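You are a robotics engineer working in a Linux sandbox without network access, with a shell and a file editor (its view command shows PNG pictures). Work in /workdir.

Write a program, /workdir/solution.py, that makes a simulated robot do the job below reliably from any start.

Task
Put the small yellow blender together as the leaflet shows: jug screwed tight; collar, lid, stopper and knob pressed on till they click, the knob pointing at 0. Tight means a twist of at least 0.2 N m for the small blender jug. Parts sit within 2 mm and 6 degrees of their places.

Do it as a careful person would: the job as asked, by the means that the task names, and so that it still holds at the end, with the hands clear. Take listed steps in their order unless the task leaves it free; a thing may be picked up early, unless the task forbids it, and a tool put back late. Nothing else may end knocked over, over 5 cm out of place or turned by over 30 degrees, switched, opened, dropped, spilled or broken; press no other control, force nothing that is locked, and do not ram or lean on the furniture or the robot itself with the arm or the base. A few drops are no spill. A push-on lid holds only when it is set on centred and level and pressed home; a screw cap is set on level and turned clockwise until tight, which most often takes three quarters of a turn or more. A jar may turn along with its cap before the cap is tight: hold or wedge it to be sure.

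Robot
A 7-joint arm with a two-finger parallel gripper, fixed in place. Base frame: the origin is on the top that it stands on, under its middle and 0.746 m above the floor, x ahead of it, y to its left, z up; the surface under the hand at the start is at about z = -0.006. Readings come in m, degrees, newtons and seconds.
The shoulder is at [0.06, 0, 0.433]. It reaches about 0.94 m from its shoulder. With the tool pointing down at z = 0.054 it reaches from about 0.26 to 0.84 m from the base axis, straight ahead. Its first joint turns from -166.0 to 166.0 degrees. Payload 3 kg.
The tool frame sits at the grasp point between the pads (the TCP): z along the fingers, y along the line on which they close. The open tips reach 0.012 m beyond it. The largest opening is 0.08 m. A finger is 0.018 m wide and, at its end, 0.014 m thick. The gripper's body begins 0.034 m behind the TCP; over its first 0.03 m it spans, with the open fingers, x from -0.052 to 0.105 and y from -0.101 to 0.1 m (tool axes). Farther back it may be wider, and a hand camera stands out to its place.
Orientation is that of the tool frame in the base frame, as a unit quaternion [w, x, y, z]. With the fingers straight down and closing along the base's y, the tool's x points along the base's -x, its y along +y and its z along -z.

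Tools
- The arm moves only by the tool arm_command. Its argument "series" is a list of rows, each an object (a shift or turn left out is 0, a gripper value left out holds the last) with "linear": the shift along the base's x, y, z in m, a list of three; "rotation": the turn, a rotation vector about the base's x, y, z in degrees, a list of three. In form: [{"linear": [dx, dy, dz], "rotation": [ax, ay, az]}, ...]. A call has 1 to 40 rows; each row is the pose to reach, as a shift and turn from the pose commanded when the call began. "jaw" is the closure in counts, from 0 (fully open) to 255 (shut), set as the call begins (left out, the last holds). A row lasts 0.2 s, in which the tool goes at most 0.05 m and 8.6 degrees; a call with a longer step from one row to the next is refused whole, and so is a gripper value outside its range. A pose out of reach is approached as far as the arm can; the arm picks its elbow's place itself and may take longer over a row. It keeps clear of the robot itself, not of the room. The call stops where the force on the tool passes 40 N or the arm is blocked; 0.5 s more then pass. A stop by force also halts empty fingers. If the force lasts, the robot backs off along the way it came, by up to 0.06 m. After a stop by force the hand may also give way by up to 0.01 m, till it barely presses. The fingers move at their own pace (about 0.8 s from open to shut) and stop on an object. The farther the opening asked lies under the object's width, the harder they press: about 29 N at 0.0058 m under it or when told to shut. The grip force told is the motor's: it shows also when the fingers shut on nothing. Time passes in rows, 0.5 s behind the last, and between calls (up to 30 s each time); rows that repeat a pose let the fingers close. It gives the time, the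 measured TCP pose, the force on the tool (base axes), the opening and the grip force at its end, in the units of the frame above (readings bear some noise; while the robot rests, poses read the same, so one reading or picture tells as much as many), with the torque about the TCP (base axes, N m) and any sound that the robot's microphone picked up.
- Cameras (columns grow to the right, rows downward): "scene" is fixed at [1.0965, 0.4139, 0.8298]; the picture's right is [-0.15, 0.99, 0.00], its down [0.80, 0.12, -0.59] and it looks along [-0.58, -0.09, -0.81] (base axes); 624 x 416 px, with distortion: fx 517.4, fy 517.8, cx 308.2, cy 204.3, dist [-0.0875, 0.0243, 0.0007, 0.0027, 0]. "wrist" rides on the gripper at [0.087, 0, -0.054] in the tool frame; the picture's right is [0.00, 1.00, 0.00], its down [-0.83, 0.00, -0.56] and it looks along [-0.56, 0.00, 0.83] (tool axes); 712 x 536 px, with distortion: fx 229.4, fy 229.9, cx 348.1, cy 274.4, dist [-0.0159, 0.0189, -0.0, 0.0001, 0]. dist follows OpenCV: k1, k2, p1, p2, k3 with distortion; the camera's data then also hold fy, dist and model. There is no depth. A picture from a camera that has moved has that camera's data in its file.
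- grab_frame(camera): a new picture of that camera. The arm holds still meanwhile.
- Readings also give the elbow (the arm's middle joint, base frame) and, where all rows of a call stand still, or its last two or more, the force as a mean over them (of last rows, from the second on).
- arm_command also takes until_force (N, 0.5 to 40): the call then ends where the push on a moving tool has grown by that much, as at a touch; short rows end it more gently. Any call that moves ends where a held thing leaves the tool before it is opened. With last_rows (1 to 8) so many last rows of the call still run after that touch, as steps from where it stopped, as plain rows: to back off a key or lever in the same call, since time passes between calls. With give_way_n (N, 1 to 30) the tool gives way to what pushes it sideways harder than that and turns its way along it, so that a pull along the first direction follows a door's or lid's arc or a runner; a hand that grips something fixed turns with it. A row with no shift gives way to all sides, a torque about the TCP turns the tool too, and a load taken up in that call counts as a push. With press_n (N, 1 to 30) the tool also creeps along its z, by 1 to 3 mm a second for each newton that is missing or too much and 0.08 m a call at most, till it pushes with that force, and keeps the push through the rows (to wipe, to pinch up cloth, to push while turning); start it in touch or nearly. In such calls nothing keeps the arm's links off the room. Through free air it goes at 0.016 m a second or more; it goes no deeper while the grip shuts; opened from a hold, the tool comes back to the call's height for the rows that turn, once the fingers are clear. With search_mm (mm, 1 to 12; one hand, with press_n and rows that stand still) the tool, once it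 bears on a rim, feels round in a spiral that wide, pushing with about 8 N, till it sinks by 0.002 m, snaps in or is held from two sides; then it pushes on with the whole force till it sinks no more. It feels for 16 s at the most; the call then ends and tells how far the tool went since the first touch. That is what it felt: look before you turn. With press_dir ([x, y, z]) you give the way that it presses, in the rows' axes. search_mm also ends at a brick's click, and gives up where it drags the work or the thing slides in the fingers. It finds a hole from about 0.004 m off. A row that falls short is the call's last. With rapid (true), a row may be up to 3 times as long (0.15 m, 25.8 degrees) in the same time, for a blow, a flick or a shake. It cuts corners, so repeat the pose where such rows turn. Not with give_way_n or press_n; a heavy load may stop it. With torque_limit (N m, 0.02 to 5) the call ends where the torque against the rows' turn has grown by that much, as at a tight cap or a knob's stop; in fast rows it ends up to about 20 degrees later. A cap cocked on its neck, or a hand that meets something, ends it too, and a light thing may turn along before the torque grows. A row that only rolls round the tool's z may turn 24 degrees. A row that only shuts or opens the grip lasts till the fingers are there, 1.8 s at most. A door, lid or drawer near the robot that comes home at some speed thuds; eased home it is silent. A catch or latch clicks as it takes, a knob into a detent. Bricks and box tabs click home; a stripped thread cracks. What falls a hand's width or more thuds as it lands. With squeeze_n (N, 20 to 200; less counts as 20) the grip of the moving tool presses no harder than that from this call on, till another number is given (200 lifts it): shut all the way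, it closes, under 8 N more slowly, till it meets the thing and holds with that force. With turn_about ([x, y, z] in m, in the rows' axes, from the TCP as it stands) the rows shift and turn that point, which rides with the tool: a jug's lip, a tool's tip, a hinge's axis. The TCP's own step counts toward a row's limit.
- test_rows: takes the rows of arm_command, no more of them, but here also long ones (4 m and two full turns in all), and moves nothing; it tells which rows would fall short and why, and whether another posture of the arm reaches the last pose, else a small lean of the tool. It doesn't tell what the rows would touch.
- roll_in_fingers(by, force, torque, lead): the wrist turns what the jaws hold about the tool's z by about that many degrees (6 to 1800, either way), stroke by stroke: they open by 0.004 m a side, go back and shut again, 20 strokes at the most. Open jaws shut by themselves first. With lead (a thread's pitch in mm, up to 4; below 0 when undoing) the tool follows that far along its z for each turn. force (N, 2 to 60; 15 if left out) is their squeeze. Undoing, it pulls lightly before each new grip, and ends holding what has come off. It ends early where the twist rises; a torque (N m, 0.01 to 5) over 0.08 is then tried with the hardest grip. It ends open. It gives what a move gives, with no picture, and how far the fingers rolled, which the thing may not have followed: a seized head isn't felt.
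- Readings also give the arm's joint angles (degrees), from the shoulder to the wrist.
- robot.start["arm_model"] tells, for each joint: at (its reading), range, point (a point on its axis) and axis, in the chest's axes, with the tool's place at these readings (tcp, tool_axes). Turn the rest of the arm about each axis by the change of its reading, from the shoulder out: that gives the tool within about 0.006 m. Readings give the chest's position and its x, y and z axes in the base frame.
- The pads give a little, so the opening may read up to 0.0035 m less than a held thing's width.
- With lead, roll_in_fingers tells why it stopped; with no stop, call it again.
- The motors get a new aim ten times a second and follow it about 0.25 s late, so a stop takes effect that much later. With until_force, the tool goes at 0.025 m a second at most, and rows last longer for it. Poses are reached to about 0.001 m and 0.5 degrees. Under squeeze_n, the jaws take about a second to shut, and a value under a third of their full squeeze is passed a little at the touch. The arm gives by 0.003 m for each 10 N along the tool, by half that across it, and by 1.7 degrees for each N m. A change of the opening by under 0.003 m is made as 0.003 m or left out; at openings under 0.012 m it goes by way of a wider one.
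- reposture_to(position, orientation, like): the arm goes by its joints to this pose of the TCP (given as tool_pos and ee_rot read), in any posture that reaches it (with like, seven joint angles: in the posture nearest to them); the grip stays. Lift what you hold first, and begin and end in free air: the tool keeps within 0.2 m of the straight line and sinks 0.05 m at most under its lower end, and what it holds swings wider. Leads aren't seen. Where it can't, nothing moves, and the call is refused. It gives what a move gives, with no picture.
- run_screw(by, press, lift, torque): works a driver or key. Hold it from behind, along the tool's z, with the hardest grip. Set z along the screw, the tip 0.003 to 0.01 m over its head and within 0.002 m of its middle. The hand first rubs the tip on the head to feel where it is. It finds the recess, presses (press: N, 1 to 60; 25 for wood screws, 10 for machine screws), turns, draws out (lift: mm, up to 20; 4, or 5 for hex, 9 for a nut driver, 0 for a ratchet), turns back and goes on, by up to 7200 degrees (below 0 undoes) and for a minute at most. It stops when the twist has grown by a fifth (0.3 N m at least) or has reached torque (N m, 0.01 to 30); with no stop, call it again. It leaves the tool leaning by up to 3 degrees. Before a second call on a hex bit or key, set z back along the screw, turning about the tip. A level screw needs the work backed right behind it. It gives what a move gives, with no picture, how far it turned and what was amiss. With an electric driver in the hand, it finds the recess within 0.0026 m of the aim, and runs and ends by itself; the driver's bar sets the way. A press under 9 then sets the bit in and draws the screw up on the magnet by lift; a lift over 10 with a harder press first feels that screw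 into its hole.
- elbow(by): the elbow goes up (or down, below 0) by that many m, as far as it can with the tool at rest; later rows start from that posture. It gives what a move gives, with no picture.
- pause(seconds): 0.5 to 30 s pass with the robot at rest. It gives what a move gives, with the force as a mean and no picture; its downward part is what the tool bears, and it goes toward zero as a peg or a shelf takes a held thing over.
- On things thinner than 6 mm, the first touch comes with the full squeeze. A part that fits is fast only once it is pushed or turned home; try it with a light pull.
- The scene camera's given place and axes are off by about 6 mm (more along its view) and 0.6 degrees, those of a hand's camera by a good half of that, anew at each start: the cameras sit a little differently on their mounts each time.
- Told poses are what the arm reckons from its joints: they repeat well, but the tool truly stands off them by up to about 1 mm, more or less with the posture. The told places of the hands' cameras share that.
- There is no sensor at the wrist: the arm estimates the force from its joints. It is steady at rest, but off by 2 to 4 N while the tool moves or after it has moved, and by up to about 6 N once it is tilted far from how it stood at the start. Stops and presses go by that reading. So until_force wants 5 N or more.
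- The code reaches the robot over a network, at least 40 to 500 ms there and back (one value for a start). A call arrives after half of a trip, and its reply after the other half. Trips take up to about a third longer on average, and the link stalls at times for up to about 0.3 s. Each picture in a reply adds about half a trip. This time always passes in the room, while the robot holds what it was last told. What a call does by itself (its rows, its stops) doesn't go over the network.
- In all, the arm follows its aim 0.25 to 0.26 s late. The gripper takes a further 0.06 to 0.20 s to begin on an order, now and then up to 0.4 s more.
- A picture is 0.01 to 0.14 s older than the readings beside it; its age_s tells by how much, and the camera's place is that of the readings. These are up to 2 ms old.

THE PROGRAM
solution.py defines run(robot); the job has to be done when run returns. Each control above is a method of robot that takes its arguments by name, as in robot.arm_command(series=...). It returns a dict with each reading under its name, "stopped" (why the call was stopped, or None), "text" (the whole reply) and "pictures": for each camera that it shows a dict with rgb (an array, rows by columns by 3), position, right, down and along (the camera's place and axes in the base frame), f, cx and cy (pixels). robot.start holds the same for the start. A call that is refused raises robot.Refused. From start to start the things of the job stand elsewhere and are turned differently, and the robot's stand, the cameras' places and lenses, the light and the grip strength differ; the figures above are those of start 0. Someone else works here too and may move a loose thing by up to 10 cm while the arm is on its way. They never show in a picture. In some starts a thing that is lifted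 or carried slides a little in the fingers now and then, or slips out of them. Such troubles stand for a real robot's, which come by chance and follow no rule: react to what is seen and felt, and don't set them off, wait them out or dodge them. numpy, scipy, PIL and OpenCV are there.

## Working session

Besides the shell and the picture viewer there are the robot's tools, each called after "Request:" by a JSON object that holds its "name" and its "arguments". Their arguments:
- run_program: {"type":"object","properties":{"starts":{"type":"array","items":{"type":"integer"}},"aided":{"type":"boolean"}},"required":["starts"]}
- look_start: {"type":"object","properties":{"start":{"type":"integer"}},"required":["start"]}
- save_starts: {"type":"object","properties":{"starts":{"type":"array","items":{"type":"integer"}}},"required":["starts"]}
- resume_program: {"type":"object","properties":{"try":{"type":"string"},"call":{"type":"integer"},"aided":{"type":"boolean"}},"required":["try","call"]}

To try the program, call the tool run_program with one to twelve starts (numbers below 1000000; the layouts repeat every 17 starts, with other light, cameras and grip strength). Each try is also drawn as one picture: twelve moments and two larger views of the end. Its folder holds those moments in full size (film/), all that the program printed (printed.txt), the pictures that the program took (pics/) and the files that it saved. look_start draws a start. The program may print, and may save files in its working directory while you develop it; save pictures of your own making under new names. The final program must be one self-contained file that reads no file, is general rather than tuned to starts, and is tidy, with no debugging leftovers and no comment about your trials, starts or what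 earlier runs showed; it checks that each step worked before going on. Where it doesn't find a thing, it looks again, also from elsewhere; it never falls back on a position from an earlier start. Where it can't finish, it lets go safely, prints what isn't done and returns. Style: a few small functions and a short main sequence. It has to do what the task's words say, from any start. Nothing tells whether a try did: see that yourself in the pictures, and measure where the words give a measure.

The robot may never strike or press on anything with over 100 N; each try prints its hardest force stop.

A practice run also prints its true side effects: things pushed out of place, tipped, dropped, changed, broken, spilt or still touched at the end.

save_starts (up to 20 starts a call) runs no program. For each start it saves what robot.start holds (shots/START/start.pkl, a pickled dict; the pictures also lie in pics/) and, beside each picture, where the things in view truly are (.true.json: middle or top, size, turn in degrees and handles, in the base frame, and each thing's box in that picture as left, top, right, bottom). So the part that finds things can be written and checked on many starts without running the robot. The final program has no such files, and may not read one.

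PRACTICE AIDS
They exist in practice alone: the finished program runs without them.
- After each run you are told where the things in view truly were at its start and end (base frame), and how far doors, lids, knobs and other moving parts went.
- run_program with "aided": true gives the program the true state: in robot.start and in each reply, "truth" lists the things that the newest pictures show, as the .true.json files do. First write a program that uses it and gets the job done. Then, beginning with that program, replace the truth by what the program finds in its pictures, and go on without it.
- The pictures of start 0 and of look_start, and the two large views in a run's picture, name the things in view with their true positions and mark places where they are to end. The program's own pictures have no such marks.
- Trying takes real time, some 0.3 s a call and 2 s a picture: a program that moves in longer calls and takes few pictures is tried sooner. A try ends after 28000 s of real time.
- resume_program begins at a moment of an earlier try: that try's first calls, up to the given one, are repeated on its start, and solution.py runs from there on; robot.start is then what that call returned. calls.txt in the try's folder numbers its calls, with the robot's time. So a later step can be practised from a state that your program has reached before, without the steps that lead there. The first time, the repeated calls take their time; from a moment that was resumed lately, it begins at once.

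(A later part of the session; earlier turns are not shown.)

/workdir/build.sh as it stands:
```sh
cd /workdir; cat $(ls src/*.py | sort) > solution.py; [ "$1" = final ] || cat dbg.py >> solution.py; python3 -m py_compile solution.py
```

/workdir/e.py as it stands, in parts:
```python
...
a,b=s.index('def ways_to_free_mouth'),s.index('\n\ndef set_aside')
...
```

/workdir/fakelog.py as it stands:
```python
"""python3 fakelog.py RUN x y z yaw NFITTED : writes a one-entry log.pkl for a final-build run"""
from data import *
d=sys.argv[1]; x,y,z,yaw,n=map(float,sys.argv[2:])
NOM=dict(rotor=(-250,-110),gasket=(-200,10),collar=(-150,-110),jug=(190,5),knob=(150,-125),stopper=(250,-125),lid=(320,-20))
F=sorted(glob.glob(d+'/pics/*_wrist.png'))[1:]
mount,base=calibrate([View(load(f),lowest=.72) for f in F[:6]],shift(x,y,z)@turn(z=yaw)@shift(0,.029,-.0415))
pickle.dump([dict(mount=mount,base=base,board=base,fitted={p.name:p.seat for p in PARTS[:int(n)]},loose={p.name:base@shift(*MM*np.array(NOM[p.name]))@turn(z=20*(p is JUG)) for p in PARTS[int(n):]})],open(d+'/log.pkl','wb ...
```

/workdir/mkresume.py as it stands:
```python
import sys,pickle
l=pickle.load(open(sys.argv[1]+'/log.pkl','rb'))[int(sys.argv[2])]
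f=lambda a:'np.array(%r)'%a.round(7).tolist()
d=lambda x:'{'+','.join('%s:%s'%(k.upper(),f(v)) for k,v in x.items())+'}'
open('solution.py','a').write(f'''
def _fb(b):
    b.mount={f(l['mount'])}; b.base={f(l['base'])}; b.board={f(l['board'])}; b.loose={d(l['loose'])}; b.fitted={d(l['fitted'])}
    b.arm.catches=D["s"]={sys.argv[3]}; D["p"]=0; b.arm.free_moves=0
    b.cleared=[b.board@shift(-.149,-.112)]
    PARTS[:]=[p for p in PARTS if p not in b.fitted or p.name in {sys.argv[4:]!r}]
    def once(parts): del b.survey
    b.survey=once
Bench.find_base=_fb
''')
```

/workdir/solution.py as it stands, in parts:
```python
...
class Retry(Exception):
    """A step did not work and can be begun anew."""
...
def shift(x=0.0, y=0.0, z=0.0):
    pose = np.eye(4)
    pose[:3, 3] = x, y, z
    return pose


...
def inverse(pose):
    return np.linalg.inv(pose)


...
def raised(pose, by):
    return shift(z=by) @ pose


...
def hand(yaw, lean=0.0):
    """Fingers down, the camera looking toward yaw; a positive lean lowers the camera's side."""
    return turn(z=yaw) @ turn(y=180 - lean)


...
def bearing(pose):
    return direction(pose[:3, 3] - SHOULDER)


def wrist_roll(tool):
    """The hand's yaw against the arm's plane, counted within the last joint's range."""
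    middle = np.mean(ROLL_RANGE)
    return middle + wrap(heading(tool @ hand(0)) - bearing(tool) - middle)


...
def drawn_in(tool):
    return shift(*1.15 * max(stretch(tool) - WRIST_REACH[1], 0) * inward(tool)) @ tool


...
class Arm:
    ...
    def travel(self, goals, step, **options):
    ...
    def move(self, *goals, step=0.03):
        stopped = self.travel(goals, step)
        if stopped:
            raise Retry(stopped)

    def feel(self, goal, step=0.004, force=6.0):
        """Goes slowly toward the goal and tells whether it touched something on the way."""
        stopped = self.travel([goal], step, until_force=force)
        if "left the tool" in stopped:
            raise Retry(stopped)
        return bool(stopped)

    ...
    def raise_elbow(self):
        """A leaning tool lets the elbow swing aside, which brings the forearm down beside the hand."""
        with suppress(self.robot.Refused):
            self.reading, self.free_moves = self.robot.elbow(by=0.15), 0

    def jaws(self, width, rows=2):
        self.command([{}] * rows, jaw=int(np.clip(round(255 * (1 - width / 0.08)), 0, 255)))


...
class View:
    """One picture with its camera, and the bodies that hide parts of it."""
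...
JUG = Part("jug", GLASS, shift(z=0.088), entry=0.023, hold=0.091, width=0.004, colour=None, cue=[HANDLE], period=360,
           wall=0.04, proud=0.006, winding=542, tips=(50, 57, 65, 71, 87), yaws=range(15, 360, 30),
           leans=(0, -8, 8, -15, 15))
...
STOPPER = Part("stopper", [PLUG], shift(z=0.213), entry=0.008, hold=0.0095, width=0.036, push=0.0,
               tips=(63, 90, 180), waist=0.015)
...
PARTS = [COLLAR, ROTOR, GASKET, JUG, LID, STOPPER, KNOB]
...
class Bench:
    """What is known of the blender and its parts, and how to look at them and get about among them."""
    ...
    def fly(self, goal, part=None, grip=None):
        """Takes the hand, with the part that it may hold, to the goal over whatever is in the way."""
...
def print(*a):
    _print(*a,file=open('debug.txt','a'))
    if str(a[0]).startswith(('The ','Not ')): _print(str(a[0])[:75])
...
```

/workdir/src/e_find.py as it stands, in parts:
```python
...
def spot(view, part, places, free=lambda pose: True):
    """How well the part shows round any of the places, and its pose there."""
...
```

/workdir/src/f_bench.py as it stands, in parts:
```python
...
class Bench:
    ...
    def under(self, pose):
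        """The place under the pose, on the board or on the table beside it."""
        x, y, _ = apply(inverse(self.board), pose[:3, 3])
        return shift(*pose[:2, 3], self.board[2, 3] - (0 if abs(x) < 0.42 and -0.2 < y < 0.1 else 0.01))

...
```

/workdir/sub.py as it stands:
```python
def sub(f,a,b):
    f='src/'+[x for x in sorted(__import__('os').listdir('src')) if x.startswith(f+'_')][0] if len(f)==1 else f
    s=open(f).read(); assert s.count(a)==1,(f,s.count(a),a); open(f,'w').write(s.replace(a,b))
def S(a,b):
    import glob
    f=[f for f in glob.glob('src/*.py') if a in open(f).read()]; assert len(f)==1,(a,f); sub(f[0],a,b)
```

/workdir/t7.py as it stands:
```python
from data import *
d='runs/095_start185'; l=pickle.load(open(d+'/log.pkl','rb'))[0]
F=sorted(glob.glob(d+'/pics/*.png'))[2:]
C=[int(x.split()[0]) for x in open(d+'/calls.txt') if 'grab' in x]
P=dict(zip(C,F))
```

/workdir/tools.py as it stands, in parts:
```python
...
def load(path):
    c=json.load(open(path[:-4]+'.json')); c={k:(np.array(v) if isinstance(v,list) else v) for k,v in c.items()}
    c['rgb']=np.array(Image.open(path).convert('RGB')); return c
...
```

View /workdir/runs/098_start185/film.png

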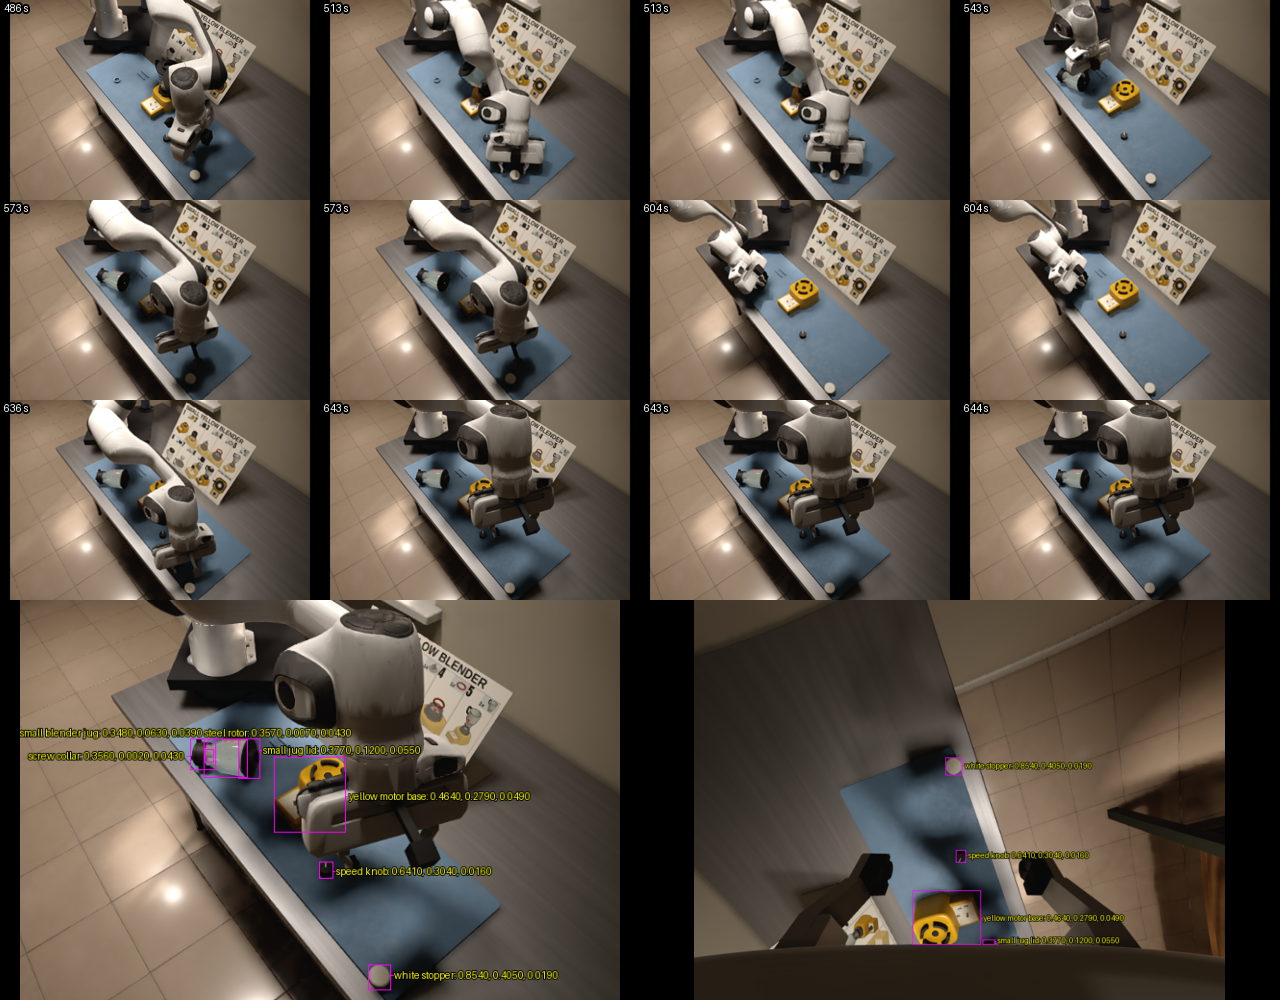

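```bash
cd /workdir && python3 - <<'E'
from sub import S
S('''    bench.fly(taking @ shift(z=-0.05))
    arm.raise_elbow()
''','''    bench.fly(taking @ shift(z=-0.05))
''')
S('''            arm.travel([raised(arm.aim, 0.04)], 0.02)
            arm.raise_elbow()
''','''            arm.travel([raised(arm.aim, 0.04)], 0.02)
''')
S('''        bench.fly(raised(setting, 0.03), part, grip)
        arm.feel(raised(setting, -0.006 * (part is JUG)), 0.003)
    bench.loose[part] = setting @ inverse(grip)
    arm.jaws(width)
    arm.move(raised(arm.aim, 0.05), step=0.01)
''','''        if not arm.gripping:
            raise Retry("the fingers did not get it")
        for tool in (upright_over(taking), upright_over(setting), raised(setting, 0.03)):
            bench.fly(tool, part, grip)
        arm.feel(raised(setting, -0.006 * (part is JUG)), 0.003)
    bench.loose[part] = setting @ inverse(grip)
    arm.jaws(width)
    arm.move(raised(arm.aim, 0.05), step=0.01)
    bench.fly(upright_over(setting))
    arm.raise_elbow()
''')
S('''def set_aside(bench, part):
''','''def upright_over(tool):
    """The tool's pose high over its place and without its lean, where the forearm is clear of the blender."""
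    return drawn_in(shift(*tool[:2, 3], 0.2) @ hand(wrist_roll(tool) + bearing(tool)))


def set_aside(bench, part):
''')
E
bash build.sh && python3 mkresume.py runs/095_start185 0 1 && cat >> solution.py <<'E'
PARTS[:]=[STOPPER]
_f2=Bench.find_base
def _f3(b):
    _f2(b); b.cleared+=[b.board@shift(.19,.005),b.board@shift(.245,-.02)]
Bench.find_base=_f3
E
```

```text
(no output)
```

Request:
{"name": "resume_program", "arguments": {"try": "095_start185", "call": 201}}

```text
start 185: the program ran to its end; ended at 672 s after 64 calls; force stops 0; side effects: none; picture: runs/099_start185/film.png
truly, at the start (base frame, m): yellow motor base middle [0.48, 0.294, 0.049], turned 41.0 degrees; steel rotor middle [0.344, 0.069, 0.026], turned 41.0 degrees; rubber gasket middle [0.304, 0.193, 0.016], turned 41.0 degrees; screw collar middle [0.42, 0.135, 0.022], turned 53.0 degrees; small blender jug middle [0.591, 0.427, 0.065], turned 61.0 degrees; small jug lid middle [0.716, 0.511, 0.02], turned 41.0 degrees; white stopper middle [0.732, 0.386, 0.019], turned 41.0 degrees; speed knob middle [0.656, 0.32, 0.016], turned 91.0 degrees; small blender leaflet middle [0.249, 0.485, 0.13], turned 39.0 degrees; blue drying board middle [0.494, 0.279, 0.007], turned 41.0 degrees
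truly, at the end (base frame, m): yellow motor base middle [0.48, 0.294, 0.049], turned 40.0 degrees; steel rotor middle [0.462, 0.316, 0.1], turned 34.0 degrees; rubber gasket middle [0.462, 0.317, 0.093], turned 51.0 degrees; screw collar middle [0.461, 0.316, 0.095], turned 38.0 degrees; small blender jug middle [0.446, 0.303, 0.153], turned 40.0 degrees; small jug lid middle [0.461, 0.316, 0.216], turned 40.0 degrees; white stopper middle [0.461, 0.316, 0.231], turned 47.0 degrees; speed knob middle [0.657, 0.32, 0.016], turned 91.0 degrees; blue drying board middle [0.494, 0.278, 0.007], turned 41.0 degrees; small blender leaflet middle [0.249, 0.485, 0.13], turned 39.0 degrees
The stopper: the hand met something
catches 3 pops 0
```

```bash
cd /workdir && cut -c1-200 runs/099_start185/debug.txt | grep -v "far touch\|press" | sed 's/time_s.*ft_//' | head -30
```

```text
  fly [  32.   72.   -2.   48.    2.   60. -160.] 0.707 0
  spot [518 #0] stopper 0.99 [ 331.74 -143.96    0.  ] 0
  fly [ 59.  85. -38.  65.  46.   8.  11.] 0.671 40
    HARD stopped in row 11: the arm was blocked; the commanded pose is now the measured one 535.3
    heard snap t 535.3 rows 13 ['until_force']
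  touch h 40.6 short 12.9 [-7.11  3.92]
The stopper: the hand met something
  fly [  32.   72.   -2.   48.    2.   60. -160.] 0.708 0
  spot [545 #1] stopper 0.99 [ 331.92 -144.61    0.  ] 0
  fly [ 24.  74.  10.  64.  54.  10. -79.] 0.671 40
  hold 0.0349 40.9 40
  fly [ 41.  68. -25.  48.  25.  68. -31.] 0.706 0
  fly [ 62.   2. -41. 161.   4.  18. -46.] 0.286 0
  fly [  41.   30.  -25.  151.  127.   48. -167.] 0.292 40
  fly [ 58.   2. -38. 161.   4.  18. -46.] 0.286 0
  elbow  [58.1, 1.7, -37.8, 160.9, 3.6, 17.9, -46.2] [0.142, 0.036, 0.7468] [ 0.01  0.11 -0.61]
  fly [ 64.  12. -38. 146.  16.  26. -29.] 0.368 0
  spot [595 #2] stopper 0.99 [-150.66 -108.36    0.  ] 0
  fly [ 65.  11. -38. 146.  16.  26. -28.] 0.365 0
  spot [598 #3] stopper 0.99 [-150.76 -108.42    0.  ] 0
  fly [ 34.  31.  -3. 148.  53.   2. -66.] 0.333 0
  hold 0.0354 40.8 0
[613 #4] STOPPER yaw 5 lean 0 open 0.0354 F 41 dz 0.1
  fly [ 75.   9. -36. 135.   9.  38.  -9.] 0.426 0
  in hand [0.02 0.25 0.11] [0.   0.   0.03] 0.0354
  touch h 235.5 short 3.4 [0.48 0.1 ]
  fly [ 74.  16. -37. 119.  12.  49. -10.] 0.497 0
  inspect 1.00 [-0.25  4.08  0.13] base [ 0.47 -3.91 -1.2 ]
  fly [ 76.   8. -38. 134.   8.  39.  -7.] 0.427 0
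  hold 0.0355 41.2 0
```

```bash
cd /workdir && python3 - <<'E'
from sub import S
S('''    def raise_elbow(self):
        """A leaning tool lets the elbow swing aside, which brings the forearm down beside the hand."""
        with suppress(self.robot.Refused):
            self.reading, self.free_moves = self.robot.elbow(by=0.15), 0

''','')
S('''    bench.fly(upright_over(setting))
    arm.raise_elbow()
''','''    bench.fly(upright_over(setting))
''')
S('''        bench.cleared.append(bench.under(pose))
''','''        bench.cleared += [bench.under(shift(*beyond * (pose - bench.base)[:3, 3]) @ pose) for beyond in (0, 0.2)]
''')
E
sed -i '/raise_elbow/d' dbg.py; ls -d runs/08[345]*; for r in runs/08[345]*; do s=${r##*_}; cmp <(cut -d' ' -f1,2,4 $r/calls.txt) <(cut -d' ' -f1,2,4 runs/082_$s/calls.txt) | awk '{print $NF}'; ls runs/082_$s/log.pkl; done
```

```text
runs/083_start155
runs/084_start148
runs/085_start125
112
runs/082_start155/log.pkl
117
runs/082_start148/log.pklcut: runs/082_start125/calls.txt: No such file or directory
cmp: EOF on ‘/dev/fd/62’ which is empty
ls: cannot access 'runs/082_start125/log.pkl': No such file or directory
```

```bash
cd /workdir && sed -i 's/b.cleared=\[b.board@shift(-.149,-.112)\]/b.cleared=[b.under(b.board@shift(k*x,k*y)) for k in (1,1.2) for x,y in ((-.149,-.112),(.19,.005))[:1+(len(b.fitted)>2)]]/' mkresume.py && bash build.sh && python3 mkresume.py runs/082_start155 0 1 && echo 'PARTS[:]=[JUG]' >> solution.py
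```

```text
(no output)
```

Request:
{"name": "resume_program", "arguments": {"try": "082_start155", "call": 111}}

```text
start 155: the program ran to its end; ended at 477 s after 77 calls; force stops 0; side effects: none; picture: runs/100_start155/film.png
truly, at the start (base frame, m): yellow motor base middle [0.545, 0.206, 0.047], turned 31.0 degrees; steel rotor middle [0.373, 0.008, 0.024], turned 31.0 degrees; rubber gasket middle [0.354, 0.136, 0.014], turned 31.0 degrees; screw collar middle [0.458, 0.059, 0.02], turned 43.0 degrees; small blender jug middle [0.678, 0.317, 0.063], turned 51.0 degrees; small jug lid middle [0.815, 0.378, 0.018], turned 31.0 degrees; white stopper middle [0.809, 0.252, 0.017], turned 31.0 degrees; speed knob middle [0.723, 0.201, 0.014], turned 81.0 degrees; blue drying board middle [0.556, 0.188, 0.005], turned 31.0 degrees; small blender leaflet middle [0.455, 0.517, 0.128], turned 44.0 degrees
truly, at the end (base frame, m): yellow motor base middle [0.544, 0.206, 0.047], turned 31.0 degrees; steel rotor middle [0.529, 0.232, 0.097], turned 29.0 degrees; rubber gasket middle [0.529, 0.232, 0.091], turned 32.0 degrees; screw collar middle [0.53, 0.231, 0.092], turned 29.0 degrees; small blender jug middle [0.512, 0.221, 0.151], turned 30.0 degrees; small jug lid middle [0.815, 0.378, 0.018], turned 31.0 degrees; white stopper middle [0.809, 0.252, 0.017], turned 31.0 degrees; speed knob middle [0.723, 0.201, 0.014], turned 81.0 degrees; blue drying board middle [0.556, 0.188, 0.005], turned 31.0 degrees; small blender leaflet middle [0.455, 0.517, 0.128], turned 44.0 degrees
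catches 1 pops 1
```

```bash
cd /workdir && cut -c1-160 runs/100_start155/debug.txt | grep -v "far touch\|press\|fly" | head -24
```

```text
  spot [248 #0] jug 0.80 [154.73  16.25  18.21] 50
  spot [280 #1] jug 0.78 [154.99  15.74  18.2 ] 49
  hold 0.005 37.2 22
  touch h 104.4 short 7.1 [0.13 0.25]
  spot [345 #2] jug 0.75 [-186.88 -139.75    0.  ] 0
  hold 0.0038 37.5 3
[363 #3] JUG yaw -24 lean 2 open 0.0038 F 38 dz 0.3
  in hand [0.46 0.12 0.2 ] [ 0.16 -0.07 -0.89] 0.0038
  touch h 197.1 short 5.3 [-0.41 -0.46]
  jug on base [   0.      0.      6.21 -176.89] base [-0.49 -0.08  0.04]
  rim 0.0518 [1.8, 1.2, 6.2] 199
    heard pop t 411.9 rows 22 ['torque_limit']
   stroke 306 [-0.14] [-1.   0.6  5.7]
    heard snap t 417.8 rows 2 ['jaw']
  jug on base [   0.     -0.      2.63 -126.4 ] base [-0.61  0.15  0.54]
  rim 0.0512 [-0.7, -1.0, 7.1] 199
   stroke 542 [-0.06 -0.02  0.09  0.18  0.25  0.27  0.27  0.31  0.29  0.28  0.32  0.75] [-1.5  0.3  5.9]
  jug on base [ 0.   -0.    0.19  0.46] base [-0.5   0.42 -0.58]
  inspect 0.83 [-0.31  4.1   0.38] base [-0.49 -3.54 -0.61]
```

```bash
cd /workdir && bash build.sh final && cp solution.py final_v5.py && awk 'length>120' solution.py; diff final_v4.py final_v5.py | grep -c '^[<>]'; grep -c "print(" solution.py
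```

```text
13
2
```

Request:
{"name": "run_program", "arguments": {"starts": [195,196,197,198,199,200,201,202,203,204,205,206]}}

```text
start 195: the program ran to its end; ended at 611 s after 267 calls; force stops 0; side effects: none; picture: runs/101_start195/film.png
truly, at the start (base frame, m): yellow motor base middle [0.433, 0.366, 0.043], turned 49.0 degrees; steel rotor middle [0.329, 0.125, 0.021], turned 49.0 degrees; rubber gasket middle [0.272, 0.242, 0.01], turned 49.0 degrees; screw collar middle [0.395, 0.2, 0.017], turned 61.0 degrees; small blender jug middle [0.525, 0.512, 0.059], turned 69.0 degrees; small jug lid middle [0.637, 0.612, 0.015], turned 49.0 degrees; white stopper middle [0.67, 0.491, 0.013], turned 49.0 degrees; speed knob middle [0.604, 0.415, 0.01], turned 99.0 degrees; blue drying board middle [0.449, 0.352, 0.001], turned 49.0 degrees
truly, at the end (base frame, m): yellow motor base middle [0.432, 0.366, 0.043], turned 48.0 degrees; steel rotor middle [0.41, 0.386, 0.094], turned 50.0 degrees; rubber gasket middle [0.41, 0.385, 0.087], turned 46.0 degrees; screw collar middle [0.411, 0.385, 0.089], turned 46.0 degrees; small blender jug middle [0.397, 0.37, 0.147], turned 47.0 degrees; small jug lid middle [0.411, 0.385, 0.21], turned 75.0 degrees; white stopper middle [0.411, 0.385, 0.225], turned 49.0 degrees; speed knob middle [0.477, 0.326, 0.051], turned 47.0 degrees; blue drying board middle [0.449, 0.352, 0.001], turned 49.0 degrees

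start 196: the program ran to its end; ended at 664 s after 276 calls; force stops 0; side effects: none; picture: runs/101_start196/film.png
truly, at the start (base frame, m): yellow motor base middle [0.417, 0.386, 0.044], turned 53.0 degrees; steel rotor middle [0.329, 0.138, 0.022], turned 53.0 degrees; rubber gasket middle [0.264, 0.251, 0.012], turned 53.0 degrees; screw collar middle [0.39, 0.218, 0.018], turned 65.0 degrees; small blender jug middle [0.499, 0.538, 0.06], turned 73.0 degrees; small jug lid middle [0.604, 0.646, 0.016], turned 53.0 degrees; white stopper middle [0.645, 0.526, 0.014], turned 53.0 degrees; speed knob middle [0.584, 0.447, 0.011], turned 103.0 degrees
truly, at the end (base frame, m): yellow motor base middle [0.415, 0.385, 0.044], turned 51.0 degrees; steel rotor middle [0.392, 0.404, 0.095], turned 41.0 degrees; rubber gasket middle [0.393, 0.404, 0.089], turned 45.0 degrees; screw collar middle [0.393, 0.403, 0.09], turned 49.0 degrees; small blender jug middle [0.379, 0.388, 0.148], turned 50.0 degrees; small jug lid middle [0.393, 0.403, 0.211], turned 73.0 degrees; white stopper middle [0.393, 0.403, 0.227], turned 45.0 degrees; speed knob middle [0.462, 0.348, 0.052], turned 52.0 degrees; blue drying board middle [0.433, 0.373, 0.002], turned 53.0 degrees; small blender leaflet middle [0.215, 0.583, 0.125], turned 57.0 degrees

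start 197: the program ran to its end; ended at 526 s after 255 calls; force stops 0; side effects: none; picture: runs/101_start197/film.png
truly, at the start (base frame, m): yellow motor base middle [0.497, 0.294, 0.044], turned 39.0 degrees; steel rotor middle [0.353, 0.074, 0.022], turned 39.0 degrees; rubber gasket middle [0.317, 0.199, 0.012], turned 39.0 degrees; screw collar middle [0.431, 0.137, 0.018], turned 51.0 degrees; small blender jug middle [0.613, 0.422, 0.06], turned 59.0 degrees; small jug lid middle [0.741, 0.502, 0.016], turned 39.0 degrees; white stopper middle [0.752, 0.376, 0.014], turned 39.0 degrees; speed knob middle [0.674, 0.313, 0.011], turned 89.0 degrees; blue drying board middle [0.511, 0.278, 0.002], turned 39.0 degrees
truly, at the end (base frame, m): yellow motor base middle [0.497, 0.294, 0.044], turned 38.0 degrees; steel rotor middle [0.479, 0.316, 0.095], turned 30.0 degrees; rubber gasket middle [0.479, 0.316, 0.089], turned 42.0 degrees; screw collar middle [0.479, 0.317, 0.09], turned 36.0 degrees; small blender jug middle [0.462, 0.304, 0.148], turned 37.0 degrees; small jug lid middle [0.479, 0.317, 0.211], turned 35.0 degrees; white stopper middle [0.479, 0.317, 0.227], turned 31.0 degrees; speed knob middle [0.533, 0.246, 0.052], turned 38.0 degrees; blue drying board middle [0.511, 0.278, 0.002], turned 39.0 degrees

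start 198: the program ran to its end; ended at 599 s after 255 calls; force stops 0; side effects: none; picture: runs/101_start198/film.png
truly, at the start (base frame, m): yellow motor base middle [0.532, 0.242, 0.048], turned 29.0 degrees; steel rotor middle [0.354, 0.048, 0.025], turned 29.0 degrees; rubber gasket middle [0.339, 0.177, 0.015], turned 29.0 degrees; screw collar middle [0.441, 0.097, 0.021], turned 41.0 degrees; small blender jug middle [0.668, 0.349, 0.064], turned 49.0 degrees; small jug lid middle [0.807, 0.406, 0.019], turned 29.0 degrees; white stopper middle [0.797, 0.281, 0.018], turned 29.0 degrees; speed knob middle [0.71, 0.232, 0.015], turned 79.0 degrees
truly, at the end (base frame, m): yellow motor base middle [0.531, 0.24, 0.048], turned 28.0 degrees; steel rotor middle [0.518, 0.264, 0.098], turned 26.0 degrees; rubber gasket middle [0.518, 0.264, 0.092], turned 27.0 degrees; screw collar middle [0.517, 0.265, 0.093], turned 27.0 degrees; small blender jug middle [0.5, 0.254, 0.151], turned 30.0 degrees; small jug lid middle [0.517, 0.265, 0.214], turned 29.0 degrees; white stopper middle [0.517, 0.265, 0.23], turned 29.0 degrees; speed knob middle [0.559, 0.187, 0.055], turned 28.0 degrees; blue drying board middle [0.543, 0.223, 0.006], turned 29.0 degrees; small blender leaflet middle [0.382, 0.466, 0.129], turned 32.0 degrees

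start 199: the program ran to its end; ended at 636 s after 298 calls; force stops 0; side effects: none; picture: runs/101_start199/film.png
truly, at the start (base frame, m): yellow motor base middle [0.42, 0.381, 0.05], turned 50.0 degrees; steel rotor middle [0.321, 0.137, 0.027], turned 50.0 degrees; rubber gasket middle [0.261, 0.253, 0.017], turned 50.0 degrees; screw collar middle [0.385, 0.214, 0.023], turned 62.0 degrees; small blender jug middle [0.509, 0.529, 0.066], turned 70.0 degrees; small jug lid middle [0.619, 0.631, 0.021], turned 50.0 degrees; white stopper middle [0.654, 0.51, 0.02], turned 50.0 degrees; speed knob middle [0.59, 0.434, 0.017], turned 100.0 degrees; small blender leaflet middle [0.214, 0.594, 0.131], turned 54.0 degrees; blue drying board middle [0.436, 0.367, 0.008], turned 50.0 degrees
truly, at the end (base frame, m): yellow motor base middle [0.418, 0.379, 0.05], turned 48.0 degrees; steel rotor middle [0.396, 0.399, 0.1], turned 52.0 degrees; rubber gasket middle [0.396, 0.398, 0.094], turned 46.0 degrees; screw collar middle [0.396, 0.399, 0.095], turned 47.0 degrees; small blender jug middle [0.383, 0.383, 0.154], turned 49.0 degrees; small jug lid middle [0.396, 0.399, 0.216], turned 72.0 degrees; white stopper middle [0.396, 0.399, 0.232], turned 40.0 degrees; speed knob middle [0.462, 0.339, 0.057], turned 47.0 degrees; blue drying board middle [0.436, 0.367, 0.008], turned 50.0 degrees
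The lid: stopped in row 4: the held thing left the tool; the commanded pose is now the measured one

start 200: the program ran to its end; ended at 529 s after 251 calls; force stops 0; side effects: none; picture: runs/101_start200/film.png
truly, at the start (base frame, m): yellow motor base middle [0.43, -0.362, 0.042], turned -31.0 degrees; steel rotor middle [0.174, -0.303, 0.02], turned -31.0 degrees; rubber gasket middle [0.278, -0.226, 0.01], turned -31.0 degrees; screw collar middle [0.259, -0.354, 0.016], turned -19.0 degrees; small blender jug middle [0.59, -0.427, 0.058], turned -11.0 degrees; small jug lid middle [0.709, -0.519, 0.014], turned -31.0 degrees; white stopper middle [0.595, -0.573, 0.012], turned -31.0 degrees; speed knob middle [0.509, -0.521, 0.009], turned 19.0 degrees; small blender leaflet middle [0.581, -0.086, 0.124], turned -31.0 degrees; blue drying board middle [0.419, -0.38, 0.0], turned -31.0 degrees
truly, at the end (base frame, m): yellow motor base middle [0.43, -0.361, 0.042], turned -32.0 degrees; steel rotor middle [0.445, -0.336, 0.093], turned -35.0 degrees; rubber gasket middle [0.445, -0.337, 0.087], turned -35.0 degrees; screw collar middle [0.445, -0.337, 0.088], turned -34.0 degrees; small blender jug middle [0.427, -0.326, 0.146], turned -32.0 degrees; small jug lid middle [0.445, -0.337, 0.209], turned -29.0 degrees; white stopper middle [0.445, -0.337, 0.225], turned -34.0 degrees; speed knob middle [0.398, -0.412, 0.05], turned -31.0 degrees; blue drying board middle [0.419, -0.38, 0.0], turned -31.0 degrees

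start 201: the program ran to its end; ended at 565 s after 223 calls; force stops 0; side effects: none; picture: runs/101_start201/film.png
truly, at the start (base frame, m): yellow motor base middle [0.535, 0.23, 0.042], turned 33.0 degrees; steel rotor middle [0.369, 0.026, 0.019], turned 33.0 degrees; rubber gasket middle [0.346, 0.153, 0.009], turned 33.0 degrees; screw collar middle [0.453, 0.08, 0.015], turned 45.0 degrees; small blender jug middle [0.663, 0.346, 0.058], turned 53.0 degrees; small jug lid middle [0.798, 0.412, 0.013], turned 33.0 degrees; white stopper middle [0.796, 0.286, 0.012], turned 33.0 degrees; speed knob middle [0.713, 0.231, 0.009], turned 83.0 degrees; small blender leaflet middle [0.371, 0.479, 0.123], turned 34.0 degrees; blue drying board middle [0.546, 0.212, 0.0], turned 33.0 degrees
truly, at the end (base frame, m): yellow motor base middle [0.534, 0.23, 0.042], turned 33.0 degrees; steel rotor middle [0.519, 0.254, 0.092], turned 38.0 degrees; rubber gasket middle [0.519, 0.253, 0.086], turned 32.0 degrees; screw collar middle [0.519, 0.254, 0.087], turned 31.0 degrees; small blender jug middle [0.501, 0.243, 0.146], turned 33.0 degrees; small jug lid middle [0.846, 0.361, 0.013], turned 34.0 degrees; white stopper middle [0.796, 0.286, 0.012], turned 33.0 degrees; speed knob middle [0.713, 0.231, 0.009], turned 83.0 degrees; blue drying board middle [0.546, 0.212, 0.0], turned 33.0 degrees
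The collar: stopped in row 4: the held thing left the tool; the commanded pose is now the measured one
The lid: it has been moved
The lid: the finger met something
The lid: the finger met something
The lid: the finger met something
The lid: the finger met something
The lid: the finger met something
The lid: the finger met something
Not done: lid, stopper, knob (the lid would not go on)

start 202: the program ran to its end; ended at 558 s after 264 calls; force stops 0; side effects: none; picture: runs/101_start202/film.png
truly, at the start (base frame, m): yellow motor base middle [0.48, 0.294, 0.051], turned 41.0 degrees; steel rotor middle [0.344, 0.069, 0.028], turned 41.0 degrees; rubber gasket middle [0.304, 0.193, 0.018], turned 41.0 degrees; screw collar middle [0.42, 0.135, 0.024], turned 53.0 degrees; small blender jug middle [0.591, 0.427, 0.067], turned 61.0 degrees; small jug lid middle [0.716, 0.511, 0.022], turned 41.0 degrees; white stopper middle [0.732, 0.386, 0.021], turned 41.0 degrees; speed knob middle [0.656, 0.32, 0.018], turned 91.0 degrees; small blender leaflet middle [0.249, 0.485, 0.132], turned 39.0 degrees; blue drying board middle [0.494, 0.279, 0.009], turned 41.0 degrees
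truly, at the end (base frame, m): yellow motor base middle [0.478, 0.293, 0.051], turned 39.0 degrees; steel rotor middle [0.46, 0.315, 0.101], turned 32.0 degrees; rubber gasket middle [0.461, 0.315, 0.095], turned 38.0 degrees; screw collar middle [0.46, 0.316, 0.096], turned 37.0 degrees; small blender jug middle [0.444, 0.303, 0.154], turned 38.0 degrees; small jug lid middle [0.46, 0.316, 0.217], turned 37.0 degrees; white stopper middle [0.46, 0.316, 0.233], turned 49.0 degrees; speed knob middle [0.516, 0.246, 0.058], turned 38.0 degrees; blue drying board middle [0.494, 0.279, 0.009], turned 41.0 degrees

start 203: the program ran to its end; ended at 512 s after 250 calls; force stops 0; side effects: none; picture: runs/101_start203/film.png
truly, at the start (base frame, m): yellow motor base middle [0.488, 0.316, 0.049], turned 41.0 degrees; steel rotor middle [0.354, 0.09, 0.027], turned 41.0 degrees; rubber gasket middle [0.312, 0.214, 0.016], turned 41.0 degrees; screw collar middle [0.429, 0.157, 0.023], turned 53.0 degrees; small blender jug middle [0.598, 0.449, 0.065], turned 61.0 degrees; small jug lid middle [0.722, 0.535, 0.021], turned 41.0 degrees; white stopper middle [0.739, 0.41, 0.019], turned 41.0 degrees; speed knob middle [0.664, 0.343, 0.016], turned 91.0 degrees; blue drying board middle [0.502, 0.301, 0.007], turned 41.0 degrees
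truly, at the end (base frame, m): yellow motor base middle [0.487, 0.314, 0.049], turned 40.0 degrees; steel rotor middle [0.467, 0.336, 0.1], turned 38.0 degrees; rubber gasket middle [0.468, 0.336, 0.093], turned 49.0 degrees; screw collar middle [0.468, 0.336, 0.095], turned 39.0 degrees; small blender jug middle [0.453, 0.323, 0.153], turned 42.0 degrees; small jug lid middle [0.468, 0.336, 0.216], turned 37.0 degrees; white stopper middle [0.468, 0.336, 0.231], turned 34.0 degrees; speed knob middle [0.525, 0.268, 0.057], turned 39.0 degrees; blue drying board middle [0.502, 0.301, 0.007], turned 41.0 degrees

start 204: the program ran to its end; ended at 629 s after 268 calls; force stops 0; side effects: none; picture: runs/101_start204/film.png
truly, at the start (base frame, m): yellow motor base middle [0.469, 0.314, 0.045], turned 44.0 degrees; steel rotor middle [0.346, 0.082, 0.023], turned 44.0 degrees; rubber gasket middle [0.298, 0.202, 0.012], turned 44.0 degrees; screw collar middle [0.418, 0.151, 0.019], turned 56.0 degrees; small blender jug middle [0.572, 0.452, 0.061], turned 64.0 degrees; small jug lid middle [0.691, 0.544, 0.017], turned 44.0 degrees; white stopper middle [0.715, 0.42, 0.015], turned 44.0 degrees; speed knob middle [0.643, 0.35, 0.012], turned 94.0 degrees; blue drying board middle [0.483, 0.299, 0.003], turned 44.0 degrees
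truly, at the end (base frame, m): yellow motor base middle [0.466, 0.312, 0.045], turned 41.0 degrees; steel rotor middle [0.446, 0.333, 0.096], turned 40.0 degrees; rubber gasket middle [0.447, 0.332, 0.089], turned 40.0 degrees; screw collar middle [0.446, 0.333, 0.091], turned 41.0 degrees; small blender jug middle [0.431, 0.319, 0.149], turned 43.0 degrees; small jug lid middle [0.446, 0.333, 0.212], turned 41.0 degrees; white stopper middle [0.446, 0.333, 0.227], turned 42.0 degrees; speed knob middle [0.506, 0.267, 0.053], turned 42.0 degrees; blue drying board middle [0.483, 0.299, 0.003], turned 44.0 degrees; small blender leaflet middle [0.351, 0.554, 0.126], turned 47.0 degrees

start 205: the program ran to its end; ended at 557 s after 257 calls; force stops 0; side effects: none; picture: runs/101_start205/film.png
truly, at the start (base frame, m): yellow motor base middle [0.457, 0.33, 0.048], turned 46.0 degrees; steel rotor middle [0.34, 0.095, 0.025], turned 46.0 degrees; rubber gasket middle [0.289, 0.215, 0.015], turned 46.0 degrees; screw collar middle [0.41, 0.166, 0.021], turned 58.0 degrees; small blender jug middle [0.557, 0.471, 0.064], turned 66.0 degrees; small jug lid middle [0.674, 0.565, 0.019], turned 46.0 degrees; white stopper middle [0.7, 0.442, 0.018], turned 46.0 degrees; speed knob middle [0.63, 0.37, 0.015], turned 96.0 degrees; small blender leaflet middle [0.227, 0.507, 0.129], turned 47.0 degrees; blue drying board middle [0.472, 0.316, 0.006], turned 46.0 degrees
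truly, at the end (base frame, m): yellow motor base middle [0.454, 0.328, 0.048], turned 42.0 degrees; steel rotor middle [0.434, 0.35, 0.098], turned 41.0 degrees; rubber gasket middle [0.435, 0.349, 0.092], turned 42.0 degrees; screw collar middle [0.435, 0.349, 0.093], turned 41.0 degrees; small blender jug middle [0.419, 0.335, 0.152], turned 42.0 degrees; small jug lid middle [0.435, 0.349, 0.214], turned 42.0 degrees; white stopper middle [0.435, 0.349, 0.23], turned 42.0 degrees; speed knob middle [0.494, 0.283, 0.055], turned 44.0 degrees; blue drying board middle [0.472, 0.316, 0.006], turned 46.0 degrees; small blender leaflet middle [0.227, 0.507, 0.129], turned 47.0 degrees

start 206: the program ran to its end; ended at 1400 s after 418 calls; force stops 2, the hardest at 97 N; side effects: none; picture: runs/101_start206/film.png
truly, at the start (base frame, m): yellow motor base middle [0.545, 0.206, 0.045], turned 31.0 degrees; steel rotor middle [0.373, 0.008, 0.023], turned 31.0 degrees; rubber gasket middle [0.354, 0.136, 0.013], turned 31.0 degrees; screw collar middle [0.458, 0.059, 0.019], turned 43.0 degrees; small blender jug middle [0.678, 0.317, 0.061], turned 51.0 degrees; small jug lid middle [0.815, 0.378, 0.017], turned 31.0 degrees; white stopper middle [0.809, 0.252, 0.015], turned 31.0 degrees; speed knob middle [0.723, 0.201, 0.012], turned 81.0 degrees; blue drying board middle [0.556, 0.188, 0.003], turned 31.0 degrees; small blender leaflet middle [0.455, 0.517, 0.126], turned 44.0 degrees
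truly, at the end (base frame, m): yellow motor base middle [0.544, 0.204, 0.045], turned 28.0 degrees; steel rotor middle [0.529, 0.231, 0.096], turned 28.0 degrees; rubber gasket middle [0.53, 0.231, 0.09], turned 27.0 degrees; screw collar middle [0.529, 0.23, 0.091], turned 26.0 degrees; small blender jug middle [0.511, 0.22, 0.149], turned 29.0 degrees; small jug lid middle [0.529, 0.23, 0.212], turned 29.0 degrees; white stopper middle [0.529, 0.23, 0.228], turned 28.0 degrees; speed knob middle [0.572, 0.152, 0.053], turned 29.0 degrees; blue drying board middle [0.556, 0.188, 0.003], turned 31.0 degrees
The rotor: it has been moved
The rotor: stopped in row 5: the force on the tool passed its limit at 97 N (the readings are from after the stop); the commanded pose is now the measured one
The rotor: stopped in row 10: the force on the tool passed its limit at 40 N (the readings are from after the stop); the commanded pose is now the measured one
The rotor: the fingers did not get it
```

```bash
cd /workdir && cmp solution.py final_v5.py && python3 fakelog.py runs/101_start206 .545 .206 .045 31 1; sed -i "s#runs/095_start185#runs/101_start206#" t7.py; python3 - <<'E'
exec(open('t7.py').read())
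Tm={int(x.split()[0]):x.split()[1] for x in open(d+'/calls.txt')}
for c in C[12:58]:
    v=View(load(P[c])); print(c,Tm[c],((inverse(l['base'])@v.told)[:3,3]*1e3).astype(int),end='; ')
E
```

```text
30 97.3 [329 -50 279]; 32 104.9 [ 99 -50 279]; 34 112.5 [-149  -50  279]; 37 123.0 [-176 -110  179]; 40 129.3 [-237 -115  126]; 47 142.8 [-86  11 186]; 63 172.1 [-26   0 231]; 65 176.3 [169   6 185]; 68 184.2 [104   0 134]; 71 188.1 [173   4 186]; 73 194.4 [128  78 309]; 75 199.0 [130 -49 279]; 77 207.0 [-229  -49  278]; 79 211.8 [-251 -126  187]; 81 222.3 [129 -48 279]; 83 230.7 [-229  -49  279]; 86 240.7 [155   3 186]; 91 249.2 [152  -2 188]; 93 254.2 [172  -6 185]; 98 265.6 [139  -3 187]; 100 271.8 [130 -49 279]; 102 279.9 [-229  -48  279]; 104 285.9 [-30 -49 279]; 106 292.5 [   0 -119  279]; 109 300.1 [  0  59 280]; 112 308.1 [ 33  50 310]; 114 312.7 [-64 -13 211]; 116 318.1 [-174  -10  211]; 118 326.6 [130 -49 279]; 120 334.0 [-229  -49  279]; 122 340.1 [-29 -50 279]; 124 346.4 [   0 -120  279]; 127 353.9 [  0  59 279]; 130 363.7 [ 97 -76 188]; 132 369.6 [-44 -83 211]; 135 378.9 [-21   0 239]; 138 382.9 [-88   0 233]; 146 396.8 [130 -49 279]; 148 404.2 [-229  -48  279]; 150 409.4 [-266 -110  186]; 153 416.3 [-336 -106  133]; 160 430.2 [-87   0 217]; 167 446.3 [-20   0 239]; 169 450.5 [-217   11  160]; 171 480.0 [129 -49 279]; 173 502.1 [-229  -49  279]; 
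```

View /workdir/runs/101_start206/film.png

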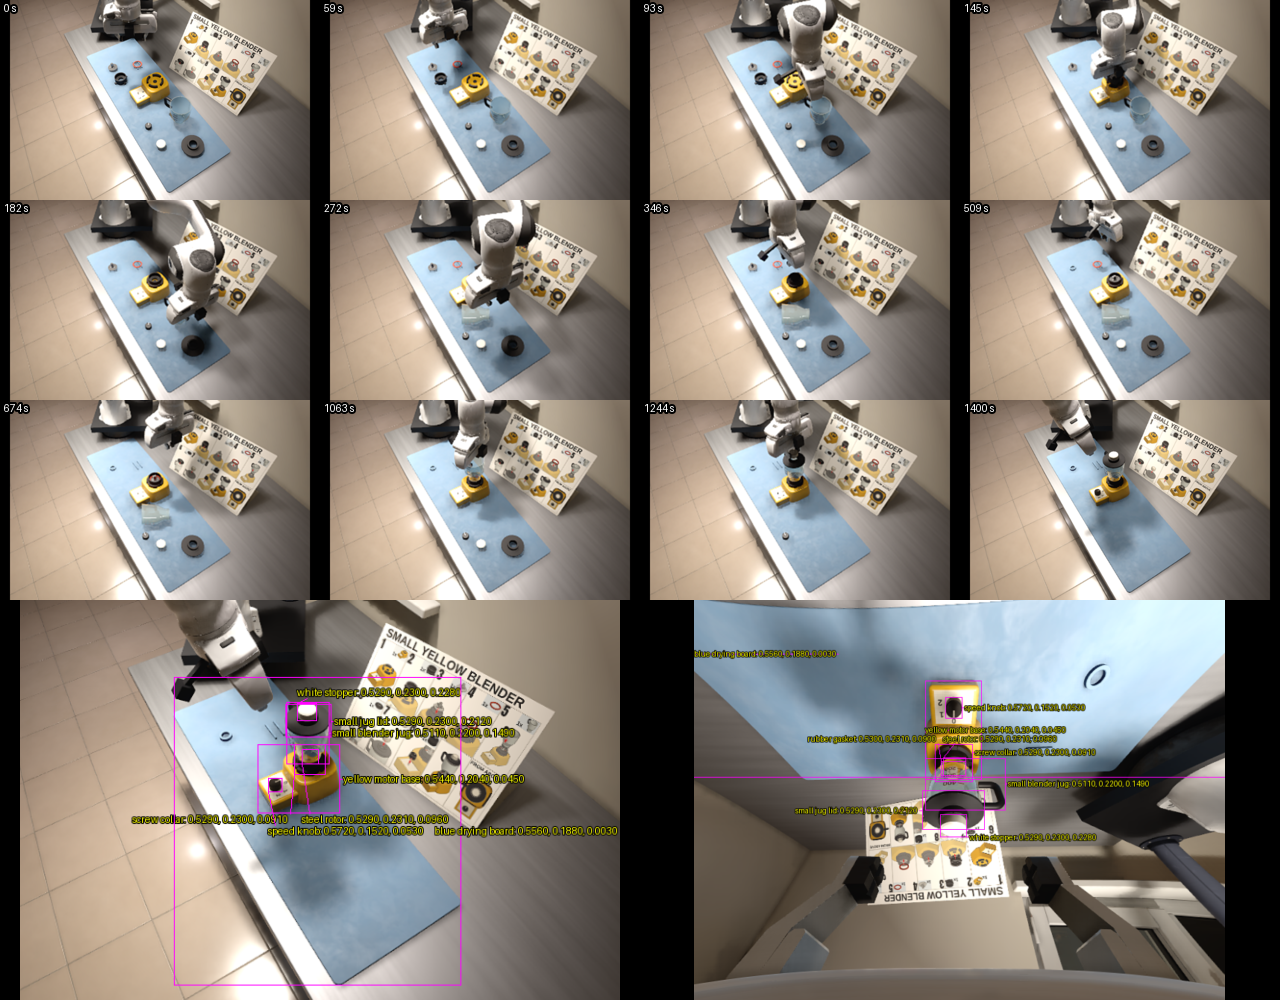

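```bash
cd /workdir && cat > t8.py <<'E'
exec(open('t7.py').read())
class B(Bench):
    def __init__(s): s.base=s.board=l['base']; s.fitted={}; s.loose={}; s.barred=[]
b=B(); rel=lambda p:((inverse(l['base'])@p)[:3,3]*1e3).astype(int)
places=[b.board@shift(x,y) for x in np.arange(-.42,.43,.04) for y in np.arange(-.3,.11,.04)]
V=lambda c:View(load(P[c]),l['mount'],lowest=.72)
E
python3 - <<'E'
exec(open('t8.py').read())
print(C[:16])
for c in C[7:10]+C[12:15]:
    v=V(c); print(c,rel(v.told),end=': ')
    for p in PARTS:
        s,q=b.spot(v,p,places,False); print(p.name[:3],'%.2f'%s,rel(q)[:2],end=' ')
    print()
cv2.imwrite('m.png',np.hstack([cv2.resize(load(P[c])['rgb'][:430,100:600],(420,361)) for c in (C[7],C[8],169)])[...,::-1])
E
```

```text
[2, 4, 7, 9, 11, 14, 16, 18, 20, 22, 24, 27, 30, 32, 34, 37]
18 [129 -49 279]: col 0.37 [315 -36] rot 0.48 [190   4] gas 0.00 [191   5] jug 0.85 [189   4] lid 0.95 [319 -21] sto 0.87 [ 249 -126] kno 0.87 [ 149 -126] 
20 [-229  -49  279]: col 0.72 [-150 -109] rot 0.75 [-149 -110] gas 0.99 [-200   10] jug 0.28 [-263   11] lid 0.22 [-261 -285] sto 0.55 [-146 -105] kno 0.38 [-225 -258] 
22 [-29 -49 279]: col 0.26 [ -66 -233] rot 0.30 [ -27 -264] gas 0.00 [ 148 -126] jug 0.69 [190   4] lid 0.22 [  41 -285] sto 0.25 [ -22 -252] kno 0.60 [ 149 -125] 
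30 [329 -50 279]: col 0.38 [ 371 -275] rot 0.40 [320 -18] gas 0.00 [187   5] jug 0.69 [189   4] lid 0.95 [319 -21] sto 0.68 [ 249 -126] kno 0.60 [ 149 -126] 
32 [ 99 -50 279]: col 0.68 [-149 -109] rot 0.69 [-167 -108] gas 0.00 [-159 -112] jug 0.28 [-115   -6] lid 0.33 [-150 -118] sto 0.51 [-165 -103] kno 0.70 [ 149 -125] 
34 [-149  -50  279]: col 0.45 [-148 -112] rot 0.84 [-150 -110] gas 1.00 [-200   11] jug 0.39 [-385    6] lid 0.21 [-231 -285] sto 0.53 [-158 -102] kno 0.38 [-150 -112] 
```

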